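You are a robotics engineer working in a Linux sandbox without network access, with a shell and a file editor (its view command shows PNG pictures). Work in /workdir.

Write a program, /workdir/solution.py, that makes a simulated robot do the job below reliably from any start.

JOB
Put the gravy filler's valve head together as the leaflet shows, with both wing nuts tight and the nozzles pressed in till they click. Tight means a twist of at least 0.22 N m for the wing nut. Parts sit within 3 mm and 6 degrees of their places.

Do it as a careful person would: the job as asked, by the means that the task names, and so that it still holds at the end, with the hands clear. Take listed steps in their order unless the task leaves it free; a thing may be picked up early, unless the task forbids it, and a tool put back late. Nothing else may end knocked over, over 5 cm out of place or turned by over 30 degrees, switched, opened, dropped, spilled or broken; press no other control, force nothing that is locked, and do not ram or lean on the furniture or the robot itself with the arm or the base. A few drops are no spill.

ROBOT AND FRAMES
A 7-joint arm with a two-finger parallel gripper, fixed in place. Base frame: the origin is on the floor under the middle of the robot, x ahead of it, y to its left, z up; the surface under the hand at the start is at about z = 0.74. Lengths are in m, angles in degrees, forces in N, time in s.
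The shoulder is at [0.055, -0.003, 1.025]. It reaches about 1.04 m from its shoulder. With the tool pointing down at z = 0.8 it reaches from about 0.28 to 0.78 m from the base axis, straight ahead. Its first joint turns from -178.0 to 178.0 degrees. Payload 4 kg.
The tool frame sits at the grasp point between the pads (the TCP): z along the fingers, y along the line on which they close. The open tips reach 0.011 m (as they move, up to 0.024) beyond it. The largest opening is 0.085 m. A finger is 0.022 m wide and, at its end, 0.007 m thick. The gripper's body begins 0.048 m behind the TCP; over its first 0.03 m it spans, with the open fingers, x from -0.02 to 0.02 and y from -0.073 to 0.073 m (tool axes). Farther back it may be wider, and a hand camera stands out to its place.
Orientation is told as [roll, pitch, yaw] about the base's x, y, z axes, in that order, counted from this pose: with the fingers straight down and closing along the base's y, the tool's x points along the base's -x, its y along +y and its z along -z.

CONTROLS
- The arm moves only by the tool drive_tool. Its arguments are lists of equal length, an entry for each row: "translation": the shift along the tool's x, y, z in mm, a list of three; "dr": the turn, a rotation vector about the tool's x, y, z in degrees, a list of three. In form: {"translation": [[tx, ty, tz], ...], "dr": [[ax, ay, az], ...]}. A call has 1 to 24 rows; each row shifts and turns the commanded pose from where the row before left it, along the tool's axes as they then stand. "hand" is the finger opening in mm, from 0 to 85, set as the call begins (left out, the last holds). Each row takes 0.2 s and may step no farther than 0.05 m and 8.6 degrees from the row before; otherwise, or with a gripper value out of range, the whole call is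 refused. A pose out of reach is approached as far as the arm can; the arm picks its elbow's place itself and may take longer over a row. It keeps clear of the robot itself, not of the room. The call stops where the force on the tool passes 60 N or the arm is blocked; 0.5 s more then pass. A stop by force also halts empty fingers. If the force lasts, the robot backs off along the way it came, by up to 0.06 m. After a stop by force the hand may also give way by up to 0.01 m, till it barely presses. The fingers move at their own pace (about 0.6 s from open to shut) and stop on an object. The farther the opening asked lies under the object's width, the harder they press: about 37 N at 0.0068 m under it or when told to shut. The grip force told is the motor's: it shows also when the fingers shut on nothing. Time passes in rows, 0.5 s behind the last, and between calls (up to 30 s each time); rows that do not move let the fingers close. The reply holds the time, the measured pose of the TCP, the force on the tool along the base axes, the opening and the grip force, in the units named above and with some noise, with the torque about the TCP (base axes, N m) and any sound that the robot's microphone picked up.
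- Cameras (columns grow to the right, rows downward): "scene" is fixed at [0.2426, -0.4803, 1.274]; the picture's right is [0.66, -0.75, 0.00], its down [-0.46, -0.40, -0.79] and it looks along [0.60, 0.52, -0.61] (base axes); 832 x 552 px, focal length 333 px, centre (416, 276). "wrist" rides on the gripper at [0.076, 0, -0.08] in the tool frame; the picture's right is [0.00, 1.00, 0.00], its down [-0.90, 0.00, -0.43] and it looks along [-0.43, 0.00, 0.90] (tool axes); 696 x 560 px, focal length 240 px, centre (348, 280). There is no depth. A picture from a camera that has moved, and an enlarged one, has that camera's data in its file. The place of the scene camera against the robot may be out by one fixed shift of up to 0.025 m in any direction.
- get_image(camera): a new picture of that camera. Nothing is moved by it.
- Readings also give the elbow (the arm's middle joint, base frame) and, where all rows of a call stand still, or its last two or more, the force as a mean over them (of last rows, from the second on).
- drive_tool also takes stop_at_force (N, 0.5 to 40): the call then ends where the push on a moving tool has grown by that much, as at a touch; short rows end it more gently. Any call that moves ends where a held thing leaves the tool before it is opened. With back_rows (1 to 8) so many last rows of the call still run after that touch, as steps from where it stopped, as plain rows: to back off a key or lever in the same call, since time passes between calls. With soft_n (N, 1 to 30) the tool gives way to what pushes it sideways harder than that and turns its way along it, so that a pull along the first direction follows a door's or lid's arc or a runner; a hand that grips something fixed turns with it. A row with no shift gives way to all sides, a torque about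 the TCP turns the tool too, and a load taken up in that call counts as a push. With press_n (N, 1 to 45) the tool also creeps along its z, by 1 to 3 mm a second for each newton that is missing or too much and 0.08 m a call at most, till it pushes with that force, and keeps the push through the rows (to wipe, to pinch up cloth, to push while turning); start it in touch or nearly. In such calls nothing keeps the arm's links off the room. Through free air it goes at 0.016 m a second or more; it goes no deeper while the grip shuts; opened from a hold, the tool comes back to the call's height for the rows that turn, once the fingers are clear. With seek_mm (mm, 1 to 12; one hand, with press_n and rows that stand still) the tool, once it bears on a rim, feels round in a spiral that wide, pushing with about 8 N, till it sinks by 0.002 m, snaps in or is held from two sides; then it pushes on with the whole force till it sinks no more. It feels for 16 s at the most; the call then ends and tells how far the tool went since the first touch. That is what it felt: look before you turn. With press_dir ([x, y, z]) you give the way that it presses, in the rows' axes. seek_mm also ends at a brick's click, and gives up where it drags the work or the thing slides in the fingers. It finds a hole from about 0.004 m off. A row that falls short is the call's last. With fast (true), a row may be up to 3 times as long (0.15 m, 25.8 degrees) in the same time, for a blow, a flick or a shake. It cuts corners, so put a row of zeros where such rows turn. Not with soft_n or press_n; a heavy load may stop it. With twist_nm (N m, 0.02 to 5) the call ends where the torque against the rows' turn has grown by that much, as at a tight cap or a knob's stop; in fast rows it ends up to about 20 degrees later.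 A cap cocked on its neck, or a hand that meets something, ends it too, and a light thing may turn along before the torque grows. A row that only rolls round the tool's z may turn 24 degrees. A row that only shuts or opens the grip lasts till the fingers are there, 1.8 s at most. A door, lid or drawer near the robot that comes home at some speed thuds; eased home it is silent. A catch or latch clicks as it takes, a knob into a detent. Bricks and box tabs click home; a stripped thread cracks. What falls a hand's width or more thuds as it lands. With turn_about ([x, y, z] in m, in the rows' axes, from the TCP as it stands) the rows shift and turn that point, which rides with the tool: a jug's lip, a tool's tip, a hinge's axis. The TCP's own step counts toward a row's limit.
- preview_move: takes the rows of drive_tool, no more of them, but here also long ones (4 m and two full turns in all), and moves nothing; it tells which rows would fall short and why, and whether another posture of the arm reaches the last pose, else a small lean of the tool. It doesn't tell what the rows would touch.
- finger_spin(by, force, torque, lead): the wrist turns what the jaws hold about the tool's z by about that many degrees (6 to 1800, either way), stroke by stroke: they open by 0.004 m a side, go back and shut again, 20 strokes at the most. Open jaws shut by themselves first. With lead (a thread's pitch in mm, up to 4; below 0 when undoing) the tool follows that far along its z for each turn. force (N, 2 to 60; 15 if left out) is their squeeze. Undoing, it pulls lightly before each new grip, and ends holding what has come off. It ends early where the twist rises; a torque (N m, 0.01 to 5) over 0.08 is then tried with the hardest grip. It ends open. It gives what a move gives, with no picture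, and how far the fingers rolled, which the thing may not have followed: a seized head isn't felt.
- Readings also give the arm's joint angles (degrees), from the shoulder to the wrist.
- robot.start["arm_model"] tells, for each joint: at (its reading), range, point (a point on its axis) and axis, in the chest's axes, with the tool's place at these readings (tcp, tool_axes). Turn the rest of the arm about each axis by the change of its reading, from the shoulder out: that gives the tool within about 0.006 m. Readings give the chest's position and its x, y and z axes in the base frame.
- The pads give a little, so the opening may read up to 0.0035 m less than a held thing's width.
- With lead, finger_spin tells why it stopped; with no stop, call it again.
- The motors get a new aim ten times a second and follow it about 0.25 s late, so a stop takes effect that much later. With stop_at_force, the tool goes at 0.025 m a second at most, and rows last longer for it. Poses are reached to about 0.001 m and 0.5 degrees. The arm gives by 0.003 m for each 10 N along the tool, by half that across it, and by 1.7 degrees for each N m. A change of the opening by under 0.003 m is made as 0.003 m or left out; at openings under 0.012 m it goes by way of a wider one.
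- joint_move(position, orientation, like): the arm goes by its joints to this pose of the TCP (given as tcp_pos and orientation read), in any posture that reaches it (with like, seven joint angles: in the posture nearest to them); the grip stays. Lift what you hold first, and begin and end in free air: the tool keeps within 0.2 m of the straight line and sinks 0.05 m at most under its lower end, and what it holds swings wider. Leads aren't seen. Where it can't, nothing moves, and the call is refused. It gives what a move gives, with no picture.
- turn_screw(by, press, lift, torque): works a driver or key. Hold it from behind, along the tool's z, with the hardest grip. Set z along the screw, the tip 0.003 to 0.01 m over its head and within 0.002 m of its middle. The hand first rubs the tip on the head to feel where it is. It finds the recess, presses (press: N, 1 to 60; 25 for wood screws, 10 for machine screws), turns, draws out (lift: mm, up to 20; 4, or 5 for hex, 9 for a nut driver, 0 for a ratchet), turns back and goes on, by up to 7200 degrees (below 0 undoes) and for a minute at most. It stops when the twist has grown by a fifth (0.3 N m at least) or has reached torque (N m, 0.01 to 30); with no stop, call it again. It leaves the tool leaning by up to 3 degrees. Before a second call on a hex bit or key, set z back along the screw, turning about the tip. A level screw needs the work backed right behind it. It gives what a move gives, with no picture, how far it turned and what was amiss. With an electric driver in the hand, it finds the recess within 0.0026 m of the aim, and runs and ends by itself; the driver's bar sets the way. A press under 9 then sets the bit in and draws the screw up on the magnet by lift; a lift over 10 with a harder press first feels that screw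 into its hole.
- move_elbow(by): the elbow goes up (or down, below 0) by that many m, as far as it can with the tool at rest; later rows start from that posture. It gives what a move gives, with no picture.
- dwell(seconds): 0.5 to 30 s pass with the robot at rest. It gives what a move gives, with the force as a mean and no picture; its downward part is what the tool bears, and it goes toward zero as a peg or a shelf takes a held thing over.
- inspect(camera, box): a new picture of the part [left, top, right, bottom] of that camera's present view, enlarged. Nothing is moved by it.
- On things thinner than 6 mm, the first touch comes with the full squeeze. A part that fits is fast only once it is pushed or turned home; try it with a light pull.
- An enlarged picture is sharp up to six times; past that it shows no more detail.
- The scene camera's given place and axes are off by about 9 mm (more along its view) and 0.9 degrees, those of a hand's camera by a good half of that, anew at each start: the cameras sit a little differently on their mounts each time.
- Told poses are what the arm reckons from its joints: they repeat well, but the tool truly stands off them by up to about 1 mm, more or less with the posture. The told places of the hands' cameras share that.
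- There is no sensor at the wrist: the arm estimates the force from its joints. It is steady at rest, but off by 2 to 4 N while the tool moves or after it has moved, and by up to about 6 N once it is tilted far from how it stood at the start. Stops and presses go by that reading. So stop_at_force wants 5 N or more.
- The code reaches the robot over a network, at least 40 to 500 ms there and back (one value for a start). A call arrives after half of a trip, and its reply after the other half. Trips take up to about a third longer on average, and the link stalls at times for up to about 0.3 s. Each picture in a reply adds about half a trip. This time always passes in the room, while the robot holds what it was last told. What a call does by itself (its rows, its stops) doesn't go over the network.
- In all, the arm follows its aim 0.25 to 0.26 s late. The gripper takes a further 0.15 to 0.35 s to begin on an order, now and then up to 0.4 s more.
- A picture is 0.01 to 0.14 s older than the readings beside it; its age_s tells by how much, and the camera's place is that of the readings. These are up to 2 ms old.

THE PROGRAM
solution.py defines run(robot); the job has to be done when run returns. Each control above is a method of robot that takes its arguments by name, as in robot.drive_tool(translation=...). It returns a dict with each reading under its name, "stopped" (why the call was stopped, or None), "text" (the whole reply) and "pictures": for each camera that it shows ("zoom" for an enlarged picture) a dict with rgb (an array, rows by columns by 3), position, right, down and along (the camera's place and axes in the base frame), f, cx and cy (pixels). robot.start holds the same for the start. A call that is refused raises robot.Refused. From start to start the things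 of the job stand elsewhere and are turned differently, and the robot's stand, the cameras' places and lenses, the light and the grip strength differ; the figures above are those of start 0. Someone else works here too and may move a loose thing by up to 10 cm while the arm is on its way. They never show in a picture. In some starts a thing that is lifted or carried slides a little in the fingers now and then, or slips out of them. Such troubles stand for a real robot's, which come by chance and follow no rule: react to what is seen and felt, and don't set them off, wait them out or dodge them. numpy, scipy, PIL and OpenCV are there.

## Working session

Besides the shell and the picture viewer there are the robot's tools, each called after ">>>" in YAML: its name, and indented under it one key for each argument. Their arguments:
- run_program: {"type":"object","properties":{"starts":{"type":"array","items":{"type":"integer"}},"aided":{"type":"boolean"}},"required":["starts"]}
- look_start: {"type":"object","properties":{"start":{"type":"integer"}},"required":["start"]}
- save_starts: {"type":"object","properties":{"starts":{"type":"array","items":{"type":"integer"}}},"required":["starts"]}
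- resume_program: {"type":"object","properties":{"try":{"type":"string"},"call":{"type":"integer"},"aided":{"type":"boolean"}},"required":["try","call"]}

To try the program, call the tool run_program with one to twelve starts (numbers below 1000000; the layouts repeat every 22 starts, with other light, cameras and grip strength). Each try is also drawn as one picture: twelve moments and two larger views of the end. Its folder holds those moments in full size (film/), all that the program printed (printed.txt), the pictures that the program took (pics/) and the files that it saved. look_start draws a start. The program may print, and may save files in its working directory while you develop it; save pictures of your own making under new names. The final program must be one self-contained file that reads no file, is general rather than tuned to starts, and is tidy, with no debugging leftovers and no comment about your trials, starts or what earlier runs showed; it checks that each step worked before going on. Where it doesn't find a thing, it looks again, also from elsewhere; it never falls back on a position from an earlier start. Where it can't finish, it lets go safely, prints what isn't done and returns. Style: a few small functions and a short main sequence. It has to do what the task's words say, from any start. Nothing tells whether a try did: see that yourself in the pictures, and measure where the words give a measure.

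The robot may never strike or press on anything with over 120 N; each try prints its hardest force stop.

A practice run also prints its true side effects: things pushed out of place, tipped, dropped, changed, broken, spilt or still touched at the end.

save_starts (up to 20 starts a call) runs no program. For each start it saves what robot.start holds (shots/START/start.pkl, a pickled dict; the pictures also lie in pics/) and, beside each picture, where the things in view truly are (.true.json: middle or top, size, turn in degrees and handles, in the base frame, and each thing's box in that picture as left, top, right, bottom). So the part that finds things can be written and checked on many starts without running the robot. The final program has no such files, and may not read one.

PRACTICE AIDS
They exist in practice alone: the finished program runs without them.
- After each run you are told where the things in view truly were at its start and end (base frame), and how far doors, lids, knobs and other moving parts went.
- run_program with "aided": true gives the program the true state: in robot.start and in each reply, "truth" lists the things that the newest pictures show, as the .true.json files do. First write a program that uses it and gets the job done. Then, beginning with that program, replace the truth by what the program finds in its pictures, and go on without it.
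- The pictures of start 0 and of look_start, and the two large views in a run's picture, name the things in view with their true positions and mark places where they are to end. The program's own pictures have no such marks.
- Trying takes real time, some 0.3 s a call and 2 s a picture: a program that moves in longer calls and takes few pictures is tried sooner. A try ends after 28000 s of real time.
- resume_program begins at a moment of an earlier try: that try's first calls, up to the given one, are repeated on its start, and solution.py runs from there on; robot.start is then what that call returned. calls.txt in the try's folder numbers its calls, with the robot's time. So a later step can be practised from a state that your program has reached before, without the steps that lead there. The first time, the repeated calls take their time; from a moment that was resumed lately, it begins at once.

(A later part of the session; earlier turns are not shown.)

>>> run_program:
  starts: [36,26,42,31,47,49,50,54,55,57,59,60]
  aided: true

```text
start 36: the program ran to its end; ended at 2299 s after 1242 calls; force stops 0; side effects: none; picture: runs/024_start36/film.png
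truly, at the start (base frame, m): valve seat middle [0.567, 0.497, 0.751], turned -174.0 degrees; valve seat middle [0.481, 0.371, 0.755], turned -89.0 degrees; valve seat middle [0.588, 0.267, 0.769], turned 1.0 degrees; poppet middle [0.482, 0.246, 0.759], turned 70.0 degrees; poppet middle [0.752, 0.189, 0.759], turned -19.0 degrees; poppet middle [0.77, 0.35, 0.759], turned -155.0 degrees; spring middle [0.601, 0.205, 0.749], turned 132.0 degrees; spring middle [0.456, 0.342, 0.753], turned -111.0 degrees; spring middle [0.491, 0.052, 0.753], turned 67.0 degrees; sight tube middle [0.686, 0.168, 0.76], turned -179.0 degrees; sight tube middle [0.643, -0.42, 0.76], turned -178.0 degrees; sight tube middle [0.475, -0.252, 0.765], turned -53.0 degrees; head cover middle [0.625, 0.034, 0.753], turned 91.0 degrees; wing nut middle [0.557, -0.393, 0.749], turned 126.0 degrees; wing nut middle [0.38, -0.301, 0.749], turned 114.0 degrees; nozzle middle [0.405, -0.365, 0.752], turned -93.0 degrees
truly, at the end (base frame, m): spring middle [0.55, 0.048, 0.815], turned 8.0 degrees; head cover middle [0.551, 0.05, 0.835], turned -90.0 degrees; wing nut middle [0.55, -0.056, 0.853], turned -153.0 degrees; wing nut middle [0.55, 0.156, 0.853], turned -64.0 degrees; nozzle middle [0.551, -0.006, 0.853], turned -76.0 degrees; nozzle middle [0.551, 0.106, 0.853], turned -56.0 degrees; nozzle middle [0.551, 0.05, 0.853], turned -10.0 degrees; cover rest middle [0.698, 0.03, 0.746], turned -68.0 degrees; drying board middle [0.63, -0.25, 0.749], turned -90.0 degrees; leaflet middle [0.906, 0.044, 0.873], turned -85.0 degrees
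The valve head is together: the wing nuts are tight and the nozzles are home.

start 26: the program ran to its end; ended at 2669 s after 1378 calls; force stops 0; side effects: none; picture: runs/024_start26/film.png
truly, at the start (base frame, m): valve seat middle [0.696, 0.442, 0.769], turned -118.0 degrees; valve seat middle [0.635, 0.147, 0.755], turned -86.0 degrees; valve seat middle [0.486, 0.025, 0.751], turned 151.0 degrees; poppet middle [0.445, 0.274, 0.759], turned -79.0 degrees; poppet middle [0.676, 0.205, 0.759], turned -108.0 degrees; poppet middle [0.835, 0.348, 0.759], turned -51.0 degrees; spring middle [0.592, 0.497, 0.753], turned -122.0 degrees; spring middle [0.469, 0.244, 0.749], turned -86.0 degrees; spring middle [0.747, 0.063, 0.753], turned -128.0 degrees; sight tube middle [0.568, -0.391, 0.765], turned 19.0 degrees; sight tube middle [0.772, -0.258, 0.765], turned 75.0 degrees; sight tube middle [0.65, -0.42, 0.76], turned 7.0 degrees; head cover middle [0.676, 0.03, 0.758], turned -89.0 degrees; wing nut middle [0.565, -0.112, 0.749], turned 13.0 degrees; wing nut middle [0.755, -0.369, 0.749], turned -150.0 degrees; nozzle middle [0.426, -0.038, 0.752], turned -2.0 degrees
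truly, at the end (base frame, m): valve seat middle [0.55, 0.106, 0.781], turned -83.0 degrees; valve seat middle [0.55, -0.006, 0.781], turned -127.0 degrees; valve seat middle [0.55, 0.05, 0.781], turned -150.0 degrees; poppet middle [0.55, 0.106, 0.797], turned -43.0 degrees; poppet middle [0.551, -0.006, 0.797], turned -22.0 degrees; poppet middle [0.551, 0.05, 0.797], turned 24.0 degrees; spring middle [0.552, 0.049, 0.815], turned -122.0 degrees; sight tube middle [0.55, 0.105, 0.804], turned -86.0 degrees; sight tube middle [0.551, 0.051, 0.804], turned 173.0 degrees; sight tube middle [0.551, -0.006, 0.804], turned -146.0 degrees; head cover middle [0.55, 0.049, 0.835], turned -90.0 degrees; wing nut middle [0.55, 0.156, 0.853], turned 135.0 degrees; wing nut middle [0.55, -0.056, 0.853], turned -143.0 degrees; nozzle middle [0.55, 0.105, 0.853], turned -123.0 degrees; nozzle middle [0.55, -0.007, 0.853], turned -84.0 degrees; nozzle middle [0.55, 0.049, 0.853], turned -91.0 degrees
The valve head is together: the wing nuts are tight and the nozzles are home.

start 42: the program ran to its end; ended at 2419 s after 1283 calls; force stops 0; side effects: none; picture: runs/024_start42/film.png
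truly, at the start (base frame, m): valve seat middle [0.489, 0.077, 0.751], turned -2.0 degrees; valve seat middle [0.514, 0.154, 0.753], turned 103.0 degrees; valve seat middle [0.607, 0.373, 0.769], turned -78.0 degrees; poppet middle [0.451, 0.251, 0.759], turned -151.0 degrees; poppet middle [0.435, 0.337, 0.759], turned -161.0 degrees; poppet middle [0.795, 0.337, 0.759], turned 178.0 degrees; spring middle [0.73, 0.191, 0.771], turned -59.0 degrees; spring middle [0.747, 0.083, 0.753], turned -87.0 degrees; spring middle [0.627, 0.452, 0.753], turned 168.0 degrees; sight tube middle [0.789, -0.344, 0.765], turned -92.0 degrees; sight tube middle [0.458, -0.322, 0.76], turned 84.0 degrees; sight tube middle [0.46, -0.105, 0.765], turned 107.0 degrees; head cover middle [0.675, 0.0, 0.758], turned -90.0 degrees; wing nut middle [0.612, -0.134, 0.749], turned -52.0 degrees; wing nut middle [0.66, -0.14, 0.749], turned -17.0 degrees; nozzle middle [0.402, -0.083, 0.752], turned -145.0 degrees
truly, at the end (base frame, m): sight tube middle [0.55, -0.055, 0.804], turned -123.0 degrees; sight tube middle [0.549, 0.055, 0.804], turned -35.0 degrees; sight tube middle [0.551, 0.001, 0.804], turned -147.0 degrees; head cover middle [0.55, 0.001, 0.835], turned -90.0 degrees; wing nut middle [0.55, -0.106, 0.853], turned -117.0 degrees; wing nut middle [0.55, 0.106, 0.853], turned 70.0 degrees; nozzle middle [0.55, 0.056, 0.853], turned -89.0 degrees; nozzle middle [0.55, 0.0, 0.853], turned -69.0 degrees; nozzle middle [0.55, -0.056, 0.853], turned -58.0 degrees; cover rest middle [0.675, 0.0, 0.746], turned -90.0 degrees; drying board middle [0.63, -0.3, 0.749], turned -90.0 degrees; leaflet middle [0.887, 0.005, 0.873], turned -91.0 degrees
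The valve head is together: the wing nuts are tight and the nozzles are home.

start 31: the program ran to its end; ended at 2808 s after 1418 calls; force stops 0; side effects: none; picture: runs/024_start31/film.png
truly, at the start (base frame, m): valve seat middle [0.721, 0.104, 0.751], turned -140.0 degrees; valve seat middle [0.479, 0.222, 0.755], turned 89.0 degrees; valve seat middle [0.492, 0.339, 0.755], turned 83.0 degrees; poppet middle [0.688, 0.095, 0.759], turned -51.0 degrees; poppet middle [0.895, 0.223, 0.759], turned 130.0 degrees; poppet middle [0.618, 0.426, 0.752], turned 144.0 degrees; spring middle [0.697, 0.397, 0.753], turned -165.0 degrees; spring middle [0.669, 0.349, 0.771], turned -99.0 degrees; spring middle [0.526, 0.132, 0.753], turned 34.0 degrees; sight tube middle [0.672, -0.084, 0.76], turned 113.0 degrees; sight tube middle [0.737, -0.489, 0.765], turned -32.0 degrees; sight tube middle [0.47, -0.444, 0.76], turned -75.0 degrees; head cover middle [0.737, -0.067, 0.758], turned -84.0 degrees; wing nut middle [0.527, -0.331, 0.767], turned 170.0 degrees; wing nut middle [0.662, -0.193, 0.749], turned -156.0 degrees; nozzle middle [0.41, -0.106, 0.752], turned 22.0 degrees
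truly, at the end (base frame, m): valve seat middle [0.6, 0.006, 0.781], turned 84.0 degrees; valve seat middle [0.6, -0.05, 0.781], turned 83.0 degrees; valve seat middle [0.6, -0.106, 0.781], turned -69.0 degrees; sight tube middle [0.599, -0.051, 0.804], turned 163.0 degrees; sight tube middle [0.601, 0.005, 0.804], turned 102.0 degrees; sight tube middle [0.601, -0.106, 0.804], turned 78.0 degrees; head cover middle [0.599, -0.05, 0.835], turned -90.0 degrees; wing nut middle [0.6, 0.056, 0.853], turned 129.0 degrees; wing nut middle [0.6, -0.156, 0.853], turned -101.0 degrees; nozzle middle [0.599, -0.05, 0.853], turned -131.0 degrees; nozzle middle [0.599, -0.106, 0.853], turned -125.0 degrees; nozzle middle [0.599, 0.006, 0.853], turned -28.0 degrees; cover rest middle [0.737, -0.067, 0.746], turned -84.0 degrees; leaflet middle [0.928, -0.062, 0.873], turned -86.0 degrees; drying board middle [0.632, -0.368, 0.749], turned -79.0 degrees
The valve head is together: the wing nuts are tight and the nozzles are home.

start 47: the program ran to its end; ended at 1720 s after 1005 calls; force stops 0; side effects: none; picture: runs/024_start47/film.png
truly, at the start (base frame, m): valve seat middle [0.677, 0.338, 0.769], turned -76.0 degrees; valve seat middle [0.614, 0.442, 0.751], turned -169.0 degrees; valve seat middle [0.579, 0.276, 0.769], turned -173.0 degrees; poppet middle [0.567, 0.142, 0.763], turned 4.0 degrees; poppet middle [0.411, 0.222, 0.759], turned 68.0 degrees; poppet middle [0.813, 0.382, 0.759], turned 177.0 degrees; spring middle [0.754, 0.167, 0.753], turned 51.0 degrees; spring middle [0.77, 0.241, 0.753], turned 134.0 degrees; spring middle [0.497, 0.436, 0.753], turned 55.0 degrees; sight tube middle [0.629, -0.329, 0.783], turned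 33.0 degrees; sight tube middle [0.801, -0.301, 0.76], turned -82.0 degrees; sight tube middle [0.49, -0.181, 0.765], turned 146.0 degrees; head cover middle [0.717, -0.01, 0.758], turned -106.0 degrees; wing nut middle [0.632, -0.273, 0.767], turned 9.0 degrees; wing nut middle [0.477, -0.077, 0.749], turned 136.0 degrees; nozzle middle [0.416, -0.209, 0.752], turned -56.0 degrees
truly, at the end (base frame, m): valve seat middle [0.55, 0.0, 0.781], turned -34.0 degrees; valve seat middle [0.55, -0.057, 0.781], turned -140.0 degrees; valve seat middle [0.55, 0.056, 0.781], turned -83.0 degrees; poppet middle [0.55, -0.056, 0.797], turned 5.0 degrees; poppet middle [0.55, 0.001, 0.797], turned -102.0 degrees; poppet middle [0.55, 0.057, 0.797], turned -124.0 degrees; spring middle [0.551, 0.001, 0.815], turned 92.0 degrees; spring middle [0.55, -0.055, 0.815], turned 29.0 degrees; spring middle [0.55, 0.058, 0.815], turned 88.0 degrees; sight tube middle [0.549, 0.0, 0.805], turned -87.0 degrees; sight tube middle [0.549, -0.057, 0.804], turned 34.0 degrees; sight tube middle [0.549, 0.056, 0.805], turned 11.0 degrees; head cover middle [0.717, -0.01, 0.758], turned -106.0 degrees; wing nut middle [0.635, -0.272, 0.767], turned 9.0 degrees; wing nut middle [0.477, -0.077, 0.749], turned 136.0 degrees; nozzle middle [0.416, -0.209, 0.752], turned -56.0 degrees
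Stopped: no sight tube is left to be seen. Steps not done: sight tube, cover, wing nut, nozzle

start 49: the program ran to its end; ended at 3236 s after 1552 calls; force stops 0; side effects: none; picture: runs/024_start49/film.png
truly, at the start (base frame, m): valve seat middle [0.662, 0.088, 0.769], turned -149.0 degrees; valve seat middle [0.741, 0.238, 0.751], turned 163.0 degrees; valve seat middle [0.489, -0.127, 0.751], turned -159.0 degrees; poppet middle [0.588, 0.294, 0.759], turned -3.0 degrees; poppet middle [0.71, -0.063, 0.759], turned 10.0 degrees; poppet middle [0.419, -0.153, 0.759], turned 170.0 degrees; spring middle [0.724, 0.011, 0.771], turned -91.0 degrees; spring middle [0.489, 0.075, 0.753], turned -55.0 degrees; spring middle [0.612, 0.08, 0.771], turned 4.0 degrees; sight tube middle [0.593, -0.667, 0.765], turned -154.0 degrees; sight tube middle [0.766, -0.618, 0.765], turned 83.0 degrees; sight tube middle [0.642, -0.367, 0.765], turned -74.0 degrees; head cover middle [0.719, -0.23, 0.758], turned -90.0 degrees; wing nut middle [0.488, -0.34, 0.749], turned 63.0 degrees; wing nut middle [0.563, -0.532, 0.767], turned -63.0 degrees; nozzle middle [0.803, -0.44, 0.752], turned 98.0 degrees
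truly, at the end (base frame, m): valve seat middle [0.55, -0.257, 0.781], turned -89.0 degrees; valve seat middle [0.55, -0.144, 0.781], turned 165.0 degrees; valve seat middle [0.55, -0.201, 0.781], turned -54.0 degrees; sight tube middle [0.551, -0.2, 0.804], turned -19.0 degrees; sight tube middle [0.549, -0.258, 0.804], turned 23.0 degrees; sight tube middle [0.549, -0.144, 0.804], turned 121.0 degrees; head cover middle [0.55, -0.2, 0.835], turned -90.0 degrees; wing nut middle [0.55, -0.094, 0.853], turned 72.0 degrees; wing nut middle [0.55, -0.306, 0.853], turned 61.0 degrees; nozzle middle [0.551, -0.256, 0.854], turned 123.0 degrees; nozzle middle [0.55, -0.144, 0.853], turned -115.0 degrees; nozzle middle [0.55, -0.2, 0.853], turned -85.0 degrees; cover rest middle [0.719, -0.23, 0.746], turned -90.0 degrees; drying board middle [0.63, -0.5, 0.749], turned -90.0 degrees; leaflet middle [0.915, -0.112, 0.873], turned -77.0 degrees
The valve head is together: the wing nuts are tight and the nozzles are home.

start 50: the program ran to its end; ended at 2159 s after 1230 calls; force stops 0; side effects: none; picture: runs/024_start50/film.png
truly, at the start (base frame, m): valve seat middle [0.688, 0.332, 0.769], turned 33.0 degrees; valve seat middle [0.604, 0.173, 0.755], turned 149.0 degrees; valve seat middle [0.495, 0.285, 0.751], turned -165.0 degrees; poppet middle [0.42, 0.357, 0.759], turned -108.0 degrees; poppet middle [0.636, 0.437, 0.759], turned -65.0 degrees; poppet middle [0.397, 0.153, 0.759], turned -158.0 degrees; spring middle [0.711, 0.254, 0.771], turned 17.0 degrees; spring middle [0.671, 0.198, 0.771], turned 135.0 degrees; spring middle [0.72, 0.466, 0.753], turned 35.0 degrees; sight tube middle [0.644, -0.45, 0.765], turned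 102.0 degrees; sight tube middle [0.751, -0.153, 0.765], turned 170.0 degrees; sight tube middle [0.653, -0.236, 0.782], turned 50.0 degrees; head cover middle [0.714, 0.045, 0.758], turned -78.0 degrees; wing nut middle [0.633, -0.157, 0.749], turned -176.0 degrees; wing nut middle [0.487, -0.233, 0.749], turned -180.0 degrees; nozzle middle [0.441, -0.374, 0.752], turned -109.0 degrees
truly, at the end (base frame, m): sight tube middle [0.549, 0.056, 0.804], turned 10.0 degrees; sight tube middle [0.551, -0.001, 0.804], turned -145.0 degrees; head cover middle [0.549, 0.0, 0.835], turned -90.0 degrees; wing nut middle [0.55, -0.106, 0.853], turned 50.0 degrees; wing nut middle [0.55, 0.106, 0.853], turned 70.0 degrees; nozzle middle [0.549, -0.056, 0.853], turned 96.0 degrees; nozzle middle [0.549, 0.056, 0.853], turned -147.0 degrees; nozzle middle [0.549, 0.0, 0.853], turned -97.0 degrees; cover rest middle [0.714, 0.045, 0.746], turned -78.0 degrees; drying board middle [0.63, -0.3, 0.749], turned -90.0 degrees; leaflet middle [0.919, 0.079, 0.873], turned -92.0 degrees
The valve head is together: the wing nuts are tight and the nozzles are home.

start 54: the program ran to its end; ended at 2942 s after 1398 calls; force stops 0; side effects: none; picture: runs/024_start54/film.png
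truly, at the start (base frame, m): valve seat middle [0.49, 0.16, 0.751], turned 35.0 degrees; valve seat middle [0.482, 0.081, 0.751], turned 100.0 degrees; valve seat middle [0.539, 0.463, 0.751], turned -79.0 degrees; poppet middle [0.788, 0.427, 0.759], turned -125.0 degrees; poppet middle [0.376, 0.281, 0.759], turned -97.0 degrees; poppet middle [0.469, -0.032, 0.752], turned 85.0 degrees; spring middle [0.646, 0.314, 0.771], turned -108.0 degrees; spring middle [0.617, 0.065, 0.753], turned -33.0 degrees; spring middle [0.762, 0.38, 0.753], turned 121.0 degrees; sight tube middle [0.675, -0.448, 0.765], turned -53.0 degrees; sight tube middle [0.652, -0.123, 0.76], turned 46.0 degrees; sight tube middle [0.473, -0.264, 0.76], turned -91.0 degrees; head cover middle [0.71, -0.009, 0.758], turned -85.0 degrees; wing nut middle [0.588, -0.253, 0.767], turned 90.0 degrees; wing nut middle [0.504, -0.322, 0.753], turned 41.0 degrees; nozzle middle [0.824, -0.24, 0.752], turned -46.0 degrees
truly, at the end (base frame, m): valve seat middle [0.55, 0.056, 0.781], turned 140.0 degrees; valve seat middle [0.55, 0.0, 0.781], turned -171.0 degrees; valve seat middle [0.55, -0.056, 0.781], turned -49.0 degrees; sight tube middle [0.55, 0.056, 0.804], turned 22.0 degrees; sight tube middle [0.55, -0.057, 0.804], turned -71.0 degrees; sight tube middle [0.55, 0.0, 0.804], turned 164.0 degrees; head cover middle [0.55, -0.001, 0.835], turned 90.0 degrees; wing nut middle [0.55, -0.106, 0.853], turned 105.0 degrees; wing nut middle [0.55, 0.106, 0.853], turned 1.0 degrees; nozzle middle [0.55, 0.055, 0.853], turned -110.0 degrees; nozzle middle [0.55, -0.057, 0.853], turned -127.0 degrees; nozzle middle [0.55, -0.001, 0.853], turned -121.0 degrees; cover rest middle [0.705,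 -0.033, 0.746], turned -89.0 degrees; drying board middle [0.63, -0.3, 0.749], turned -90.0 degrees; leaflet middle [0.91, 0.061, 0.873], turned -96.0 degrees
The valve head is together: the wing nuts are tight and the nozzles are home.

start 55: the program ran to its end; ended at 2624 s after 1390 calls; force stops 0; side effects: none; picture: runs/024_start55/film.png
truly, at the start (base frame, m): valve seat middle [0.498, 0.374, 0.757], turned 116.0 degrees; valve seat middle [0.792, 0.298, 0.751], turned 76.0 degrees; valve seat middle [0.685, 0.486, 0.751], turned 108.0 degrees; poppet middle [0.473, 0.12, 0.759], turned -20.0 degrees; poppet middle [0.761, 0.139, 0.759], turned -163.0 degrees; poppet middle [0.618, -0.015, 0.759], turned -159.0 degrees; spring middle [0.717, 0.344, 0.771], turned -77.0 degrees; spring middle [0.486, 0.487, 0.753], turned 101.0 degrees; spring middle [0.67, 0.324, 0.771], turned 1.0 degrees; sight tube middle [0.472, -0.067, 0.765], turned -118.0 degrees; sight tube middle [0.623, -0.414, 0.76], turned 176.0 degrees; sight tube middle [0.476, -0.298, 0.765], turned 16.0 degrees; head cover middle [0.675, 0.05, 0.758], turned -90.0 degrees; wing nut middle [0.528, -0.165, 0.767], turned -121.0 degrees; wing nut middle [0.703, -0.119, 0.749], turned 157.0 degrees; nozzle middle [0.369, -0.12, 0.752], turned 130.0 degrees
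truly, at the end (base frame, m): valve seat middle [0.55, 0.05, 0.781], turned 38.0 degrees; valve seat middle [0.55, -0.006, 0.781], turned 151.0 degrees; valve seat middle [0.55, 0.106, 0.781], turned 136.0 degrees; sight tube middle [0.551, 0.049, 0.804], turned -28.0 degrees; sight tube middle [0.551, -0.007, 0.804], turned -33.0 degrees; sight tube middle [0.551, 0.105, 0.804], turned 166.0 degrees; head cover middle [0.551, 0.05, 0.835], turned -90.0 degrees; wing nut middle [0.55, -0.056, 0.853], turned -91.0 degrees; wing nut middle [0.55, 0.156, 0.853], turned 111.0 degrees; nozzle middle [0.551, 0.106, 0.853], turned -76.0 degrees; nozzle middle [0.551, -0.006, 0.853], turned -124.0 degrees; nozzle middle [0.551, 0.05, 0.853], turned -25.0 degrees; cover rest middle [0.675, 0.05, 0.746], turned -90.0 degrees; drying board middle [0.63, -0.25, 0.749], turned -90.0 degrees; leaflet middle [0.909, -0.006, 0.873], turned -96.0 degrees
The valve head is together: the wing nuts are tight and the nozzles are home.

start 57: the program ran to its end; ended at 3699 s after 1981 calls; force stops 0; side effects: none; picture: runs/024_start57/film.png
truly, at the start (base frame, m): valve seat middle [0.575, 0.216, 0.751], turned -51.0 degrees; valve seat middle [0.603, 0.409, 0.769], turned -81.0 degrees; valve seat middle [0.746, 0.221, 0.751], turned -151.0 degrees; poppet middle [0.453, 0.352, 0.759], turned 103.0 degrees; poppet middle [0.804, 0.402, 0.752], turned -140.0 degrees; poppet middle [0.383, 0.147, 0.759], turned 139.0 degrees; spring middle [0.596, 0.328, 0.771], turned -114.0 degrees; spring middle [0.492, 0.443, 0.753], turned -64.0 degrees; spring middle [0.78, 0.467, 0.753], turned -18.0 degrees; sight tube middle [0.533, -0.4, 0.765], turned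 179.0 degrees; sight tube middle [0.66, -0.229, 0.783], turned 134.0 degrees; sight tube middle [0.61, -0.392, 0.765], turned 76.0 degrees; head cover middle [0.696, 0.031, 0.758], turned 126.0 degrees; wing nut middle [0.48, -0.25, 0.749], turned -57.0 degrees; wing nut middle [0.772, -0.37, 0.749], turned 96.0 degrees; nozzle middle [0.388, -0.243, 0.752], turned -83.0 degrees
truly, at the end (base frame, m): head cover middle [0.549, 0.05, 0.835], turned 90.0 degrees; wing nut middle [0.55, 0.156, 0.853], turned 52.0 degrees
Stopped: no nozzle is left to be seen. Steps not done: nozzle

start 59: the program ran to its end; ended at 2245 s after 1028 calls; force stops 0; side effects: none; picture: runs/024_start59/film.png
truly, at the start (base frame, m): valve seat middle [0.461, 0.32, 0.751], turned 136.0 degrees; valve seat middle [0.791, 0.308, 0.751], turned 9.0 degrees; valve seat middle [0.565, 0.221, 0.769], turned -159.0 degrees; poppet middle [0.612, 0.051, 0.759], turned 16.0 degrees; poppet middle [0.433, 0.094, 0.759], turned 40.0 degrees; poppet middle [0.648, 0.435, 0.759], turned -47.0 degrees; spring middle [0.753, 0.047, 0.753], turned 176.0 degrees; spring middle [0.716, 0.218, 0.771], turned 35.0 degrees; spring middle [0.484, 0.23, 0.753], turned -47.0 degrees; sight tube middle [0.548, -0.227, 0.76], turned -50.0 degrees; sight tube middle [0.69, -0.422, 0.783], turned -77.0 degrees; sight tube middle [0.731, -0.519, 0.765], turned -173.0 degrees; head cover middle [0.689, -0.007, 0.758], turned -87.0 degrees; wing nut middle [0.498, -0.345, 0.749], turned 145.0 degrees; wing nut middle [0.722, -0.35, 0.767], turned -105.0 degrees; nozzle middle [0.428, 0.03, 0.752], turned -132.0 degrees
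truly, at the end (base frame, m): valve seat middle [0.55, -0.05, 0.781], turned 9.0 degrees; valve seat middle [0.55, 0.006, 0.781], turned 74.0 degrees; valve seat middle [0.55, -0.106, 0.781], turned -102.0 degrees; poppet middle [0.55, -0.05, 0.797], turned 168.0 degrees; poppet middle [0.549, 0.006, 0.797], turned -165.0 degrees; poppet middle [0.55, -0.106, 0.797], turned 130.0 degrees; spring middle [0.552, -0.05, 0.815], turned 27.0 degrees; spring middle [0.548, 0.007, 0.815], turned 5.0 degrees; spring middle [0.55, -0.104, 0.815], turned -65.0 degrees; sight tube middle [0.549, 0.007, 0.805], turned 104.0 degrees; sight tube middle [0.69, -0.422, 0.783], turned -77.0 degrees; sight tube middle [0.551, -0.049, 0.805], turned -36.0 degrees; head cover middle [0.689, -0.007, 0.758], turned -87.0 degrees; wing nut middle [0.498, -0.345, 0.749], turned 145.0 degrees; wing nut middle [0.722, -0.35, 0.767], turned -105.0 degrees; nozzle middle [0.428, 0.03, 0.752], turned -132.0 degrees
Stopped: a sight tube won't go home. Steps not done: sight tube, cover, wing nut, nozzle

start 60: the program ran to its end; ended at 2729 s after 1468 calls; force stops 0; side effects: none; picture: runs/024_start60/film.png
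truly, at the start (base frame, m): valve seat middle [0.64, 0.309, 0.769], turned -2.0 degrees; valve seat middle [0.463, 0.072, 0.751], turned 70.0 degrees; valve seat middle [0.729, 0.29, 0.769], turned 161.0 degrees; poppet middle [0.423, 0.258, 0.759], turned -171.0 degrees; poppet middle [0.489, 0.183, 0.759], turned -39.0 degrees; poppet middle [0.425, 0.339, 0.759], turned 33.0 degrees; spring middle [0.777, 0.175, 0.753], turned 55.0 degrees; spring middle [0.631, 0.073, 0.753], turned 92.0 degrees; spring middle [0.651, 0.356, 0.753], turned -23.0 degrees; sight tube middle [0.506, -0.31, 0.765], turned -158.0 degrees; sight tube middle [0.721, -0.32, 0.783], turned 89.0 degrees; sight tube middle [0.462, -0.229, 0.765], turned 132.0 degrees; head cover middle [0.716, -0.085, 0.758], turned -71.0 degrees; wing nut middle [0.585, -0.274, 0.749], turned -175.0 degrees; wing nut middle [0.589, -0.397, 0.767], turned -77.0 degrees; nozzle middle [0.655, -0.249, 0.752], turned 165.0 degrees
truly, at the end (base frame, m): valve seat middle [0.55, -0.156, 0.781], turned 179.0 degrees; valve seat middle [0.55, -0.045, 0.781], turned -68.0 degrees; valve seat middle [0.55, -0.1, 0.781], turned -78.0 degrees; poppet middle [0.551, -0.045, 0.797], turned 22.0 degrees; poppet middle [0.551, -0.099, 0.797], turned 80.0 degrees; sight tube middle [0.55, -0.101, 0.804], turned 52.0 degrees; sight tube middle [0.551, -0.156, 0.804], turned -120.0 degrees; sight tube middle [0.55, -0.044, 0.804], turned -3.0 degrees; head cover middle [0.55, -0.1, 0.835], turned -90.0 degrees; wing nut middle [0.55, -0.206, 0.853], turned -10.0 degrees; wing nut middle [0.55, 0.006, 0.853], turned 104.0 degrees; nozzle middle [0.548, -0.157, 0.862], turned -57.0 degrees; nozzle middle [0.551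, -0.1, 0.862], turned -91.0 degrees; nozzle middle [0.552, -0.044, 0.862], turned 98.0 degrees
Stopped: no nozzle is left to be seen. Steps not done: nozzle
```

```bash
cd /workdir; echo 47; grep -v sweep runs/024_start47/log.txt | tail -22 | cut -c1-170; echo 59; grep -v -E "sweep" runs/024_start59/log.txt | sed -n '/FIND sight/,$p' | cut -c1-150 | sed -n '1,40p'
```

```text
47
c586    scores first 0.43 nominal 0.35 best 0.35
c586  hand True agree 0.35 d [-0.3, -0.2, -0.2] pitch -0.3 true [14.2, 13.7, -29.7]
c588  insert True [-0.5, -0.3, -0.1] [-0.4, -1.0, 5.0] 
c593  placed True agree 0.45 [-0.7, -0.1, -0.0] true[-0.7, -0.1, 0.4] t0
c599 FIND sight tube [629.0, -329.0, 783.0] t 0 s 0.57 true[0.5, 0.2, 0.4] t0 3s
c599  plan w 40 tilts 0 0 open 52 52 cost 0.38 0.0 to [550.0, 0.0, 805.0] 0 0s
c607  take True agree 0.42 moved [-0.11, 0.17, 0.0] w 40.0
c616    scores first 0.42 nominal 0.29 best 0.29
c616  hand True agree 0.29 d [0.6, -0.2, 0.6] pitch -0.4 true [15.3, 14.6, -28.3]
c618  insert True [-0.1, -0.2, 1.0] [-1.3, -0.8, 6.0] 
c623  placed True agree 0.41 [-0.7, 0.1, -0.0] true[-0.7, -0.1, 0.4] t0
c623 PROBE sight tube
c626  placed True agree 0.39 [-1.0, -0.1, 0.1] true[-0.7, -0.1, 0.4] t0
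c632   relook []
c638 FIND sight tube [801.0, -300.0, 760.0] t 90 s 0.37 true[0.3, -0.6, -0.1] t90 1s
c638  plan w 40 tilts 60 30 open 52 52 cost 1.38 0.25 to [550.0, -56.0, 805.0] 0 0s
c646  take True agree 0.31 moved [0.07, 0.1, -0.0] w 39.2
c654    scores first 0.36 nominal 0.23 best 0.27
c654  hand True agree 0.27 d [-4.9, 0.0, 7.9] pitch 11.0 true [-4.0, 13.2, -32.7]
c656  insert True [-0.1, -0.4, 0.1] [-1.0, -1.5, 4.8] 
c661  placed False agree 0.25 [-0.3, -0.5, 0.1] true[-0.7, -1.1, -0.6] t180
c1005 END cpu 301 MB 356
59
c624 FIND sight tube [548.0, -225.0, 761.0] t 90 s 0.79 true[0.4, -2.1, -1.2] t90 3s
c624  plan w 40 tilts 45 45 open 52 52 cost 0.94 0.56 to [549.0, 7.0, 806.0] 0 1s
c632  take True agree 0.27 moved [0.22, -0.23, 0.0] w 39.5
c641    scores first 0.39 nominal 0.32 best 0.32
c641  hand True agree 0.32 d [0.0, -0.6, 0.2] pitch 0.5 true [29.7, 15.7, -12.5]
c644  insert True [-0.0, -0.6, -0.7] [2.3, -3.5, 7.3] SEEK
c649  placed True agree 0.46 [-0.6, 0.2, -0.1] true[0.3, -0.4, -0.7] t0
c655 FIND sight tube [730.0, -517.0, 766.0] t 0 s 0.69 true[0.9, -2.5, -0.7] t0 3s
c655  plan w 40 tilts 23 22 open 52 52 cost 0.63 0.14 to [549.0, -49.0, 806.0] 0 0s
c663  take True agree 0.66 moved [0.27, -0.28, -0.01] w 39.5
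c671    scores first 0.54 nominal 0.55 best 0.55
c671  hand True agree 0.55 d [0.5, -0.8, 0.9] pitch -0.1 true [23.4, 15.6, -20.2]
c674  insert True [2.0, -0.2, 1.2] [1.1, 1.6, 4.4] SEEK
c679  placed True agree 0.66 [0.4, 0.5, -0.1] true[2.3, -0.4, -0.7] t0
c679 PROBE sight tube
c682  placed True agree 0.33 [0.2, 0.3, -0.0] true[2.3, -0.4, -0.7] t0
c688   relook []
c700 FIND sight tube [840.0, 51.0, 761.0] t 90 s 0.43 true[-290.6, -43.5, 43.8] t0 30s
c700  plan w 40 tilts 33 60 open 52 48 cost 1.42 1.5 to [549.0, -105.0, 806.0] 0 0s
c704  take False agree 0.14 moved [0.05, -0.02, 0.01] w 52.5
c710 FIND sight tube [911.0, -147.0, 778.0] t 44 s 0.36 true[-221.0, -274.7, 5.1] t0 8s
c710  plan w 40 tilts 31 15 open 52 52 cost 0.63 4.19 to [399.0, -349.0, 761.0] 90 4s
c715  take False agree 0.14 moved [0.01, 0.0, -0.0] w 52.5
c752 FIND sight tube [854.0, 48.0, 761.0] t 90 s 0.44 true[-305.0, -41.4, 43.8] t0 34s
c752  plan w 40 tilts 33 60 open 52 48 cost 1.42 1.5 to [549.0, -105.0, 806.0] 0 0s
c756  take False agree 0.2 moved [0.01, -0.07, 0.0] w 52.5
c768 FIND sight tube [860.0, 50.0, 761.0] t 90 s 0.45 true[-311.0, -43.1, 43.8] t0 19s
c768  plan w 40 tilts 33 60 open 52 48 cost 2.59 1.5 to [549.0, -105.0, 806.0] 0 0s
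c772  take False agree 0.14 moved [-0.01, 0.01, -0.0] w 52.5
c778 FIND sight tube [862.0, 50.0, 761.0] t 90 s 0.48 true[-313.2, -43.2, 43.8] t0 9s
c778  plan w 40 tilts 33 60 open 52 48 cost 3.37 1.5 to [549.0, -105.0, 806.0] 0 0s
c782  take False agree 0.12 moved [0.0, -0.06, -0.0] w 52.5
c788 FIND sight tube [865.0, 51.0, 761.0] t 90 s 0.48 true[-315.9, -43.7, 43.8] t0 10s
c788  plan w 40 tilts 15 0 open 52 52 cost 1.4 4.12 to [399.0, -349.0, 761.0] 90 4s
c792  take False agree 0.23 moved [0.17, 0.04, 0.0] w 52.5
c798 FIND sight tube [866.0, 51.0, 761.0] t 90 s 0.47 true[-316.6, -44.0, 43.8] t0 7s
c798  plan w 40 tilts 15 0 open 52 52 cost 1.52 4.12 to [399.0, -349.0, 761.0] 90 4s
c802  take False agree 0.2 moved [0.16, 0.04, 0.0] w 52.5
c808 FIND sight tube [868.0, 51.0, 761.0] t 90 s 0.49 true[-319.1, -44.4, 43.8] t0 8s
c808  plan w 40 tilts 33 60 open 52 52 cost 5.12 1.0 to [549.0, -105.0, 806.0] 0 4s
```

```bash
cd /workdir; echo 57; grep -v -E "sweep|screw|gauge" runs/024_start57/log.txt | sed -n '/FIND nozzle/,$p' | grep -v scores | cut -c1-150 | tail -32; sed -n 3p runs/024_start57/log.txt | cut -c1-700; echo 60; grep -v -E "sweep|screw|gauge" runs/024_start60/log.txt | sed -n '/FIND nozzle/,$p' | grep -v scores| cut -c1-150 | tail -24
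```

```text
57
c1666 FIND nozzle [322.0, -33.0, 755.0] t 90 s 0.67 true[66.5, -209.5, -3.4] t90 4s
c1666  plan w 25 tilts 45 45 open 37 37 cost 1.41 0.56 to [547.0, 105.0, 863.0] 0 1s
c1674  take True agree 0.3 moved [0.05, 0.02, -0.01] w 24.4
c1682  hand True agree 0.75 d [-0.1, 0.1, -0.3] pitch -0.0 true [-360.5, -157.5, -133.4]
c1684  insert True [-0.4, 0.1, -1.8] [-0.8, -0.2, 1.0] 
c1689  placed True agree 0.57 [-0.0, -0.7, -0.0] true[-158.9, -348.2, -110.9] t90
c1695 FIND nozzle [374.0, -49.0, 755.0] t 90 s 0.69 true[14.1, -194.2, -3.4] t90 3s
c1695  plan w 25 tilts 45 45 open 37 37 cost 1.61 0.56 to [547.0, 49.0, 863.0] 0 0s
c1703  take True agree 0.31 moved [0.05, 0.02, -0.0] w 24.9
c1711  hand True agree 0.62 d [0.2, 0.2, -0.2] pitch -1.4 true [-321.4, -157.7, -93.6]
c1713  insert True [0.1, 0.2, -1.6] [-2.1, 3.2, -0.1] 
c1718  placed True agree 0.28 [0.3, 0.3, 0.0] true[-158.9, -292.2, -110.9] t90
c1718 PROBE nozzle
c1721  placed False agree 0.19 [-0.1, 0.0, 0.0] true[-158.9, -292.2, -110.9] t90
c1727   relook []
c1733 FIND nozzle [386.0, -242.0, 755.0] t 90 s 0.71 true[1.7, -0.7, -3.4] t90 3s
c1733  plan w 25 tilts 37 52 open 37 37 cost 0.89 0.77 to [547.0, -7.0, 863.0] 0 1s
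c1741  take True agree 0.44 moved [0.06, -0.02, -0.01] w 24.9
c1750  hand True agree 0.75 d [0.6, 0.1, 0.3] pitch -0.0 true [35.6, 14.4, -4.1]
c1752  insert True [0.4, 0.1, -1.0] [-0.5, 1.9, 0.7] 
c1757  placed False agree 0.2 [0.0, 0.1, 0.0] true[-10.9, 31.8, -9.9] t109
c1981 END cpu 670 MB 359
c115 bench 35s [0.67, 0.74, 0.76, 1.0, 0.49] [('val', 0.76), ('val', 0.7), ('val', 0.42), ('pop', 0.68), ('pop', 0.57), ('pop', 0.55), ('spr', 0.69), ('spr', 0.65), ('spr', 0.6), ('sig', 0.63), ('sig', 0.43), ('sig', 0.35), ('sig', 0.29), ('sig', 0.27), ('sig', 0.26), ('win', 0.64), ('win', 0.46), ('win', 0.31), ('noz', 0.64), ('noz', 0.63), ('noz', 0.56), ('cov', 0.61)]
60
c1140  take True agree 0.79 moved [-0.05, -0.12, -0.0] w 25.0
c1148  hand True agree 0.68 d [-0.3, 0.3, -0.5] pitch 0.6 true [-99.2, 103.9, 239.4]
c1150  insert True [0.5, -0.7, 0.7] [-1.2, 0.8, 1.4] 
c1155  placed True agree 0.37 [0.6, -0.2, 0.0] true[104.8, -205.0, -108.3] t90
c1161 FIND nozzle [371.0, -311.0, 753.0] t 90 s 0.8 true[284.0, 61.7, -0.8] t90 2s
c1161  plan w 25 tilts 38 52 open 37 37 cost 0.89 0.77 to [550.0, -100.0, 860.0] 0 0s
c1169  take True agree 0.82 moved [0.16, -0.14, 0.02] w 25.0
c1177  hand True agree 0.77 d [0.0, -0.2, 0.0] pitch -0.9 true [-216.7, 104.2, -23.4]
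c1179  insert True [0.1, -0.1, 0.7] [-1.2, -2.7, 5.9] 
c1184  placed True agree 0.5 [0.4, 0.1, 0.0] true[104.8, -149.0, -108.3] t90
c1184 PROBE nozzle
c1187  placed True agree 0.73 [0.1, 0.3, 0.0] true[104.8, -149.0, -108.3] t90
c1193   relook []
c1199 FIND nozzle [655.0, -249.0, 753.0] t 90 s 0.75 true[-0.0, -0.0, -0.8] t90 2s
c1199  plan w 25 tilts 0 0 open 37 37 cost 0.43 4.28 to [420.0, -220.0, 753.0] 90 8s
c1207  take True agree 0.89 moved [0.01, 0.07, 0.0] w 25.0
c1214  set down True
c1220 FIND nozzle [416.0, -215.0, 753.0] t 90 s 0.78 true[-0.1, 0.2, -0.8] t90 2s
c1220  plan w 25 tilts 45 45 open 37 37 cost 1.22 0.56 to [550.0, -156.0, 860.0] 0 0s
c1228  take True agree 0.75 moved [-0.14, 0.36, 0.02] w 24.3
c1237  hand True agree 0.78 d [0.6, 0.2, 0.4] pitch 0.0 true [30.0, 16.3, -13.4]
c1239  insert True [0.1, -0.5, 0.3] [0.6, -0.9, 3.9] 
c1244  placed False agree 0.23 [-0.1, -0.1, -0.0] true[-2.3, -1.0, 1.7] t7
c1468 END cpu 394 MB 354
```

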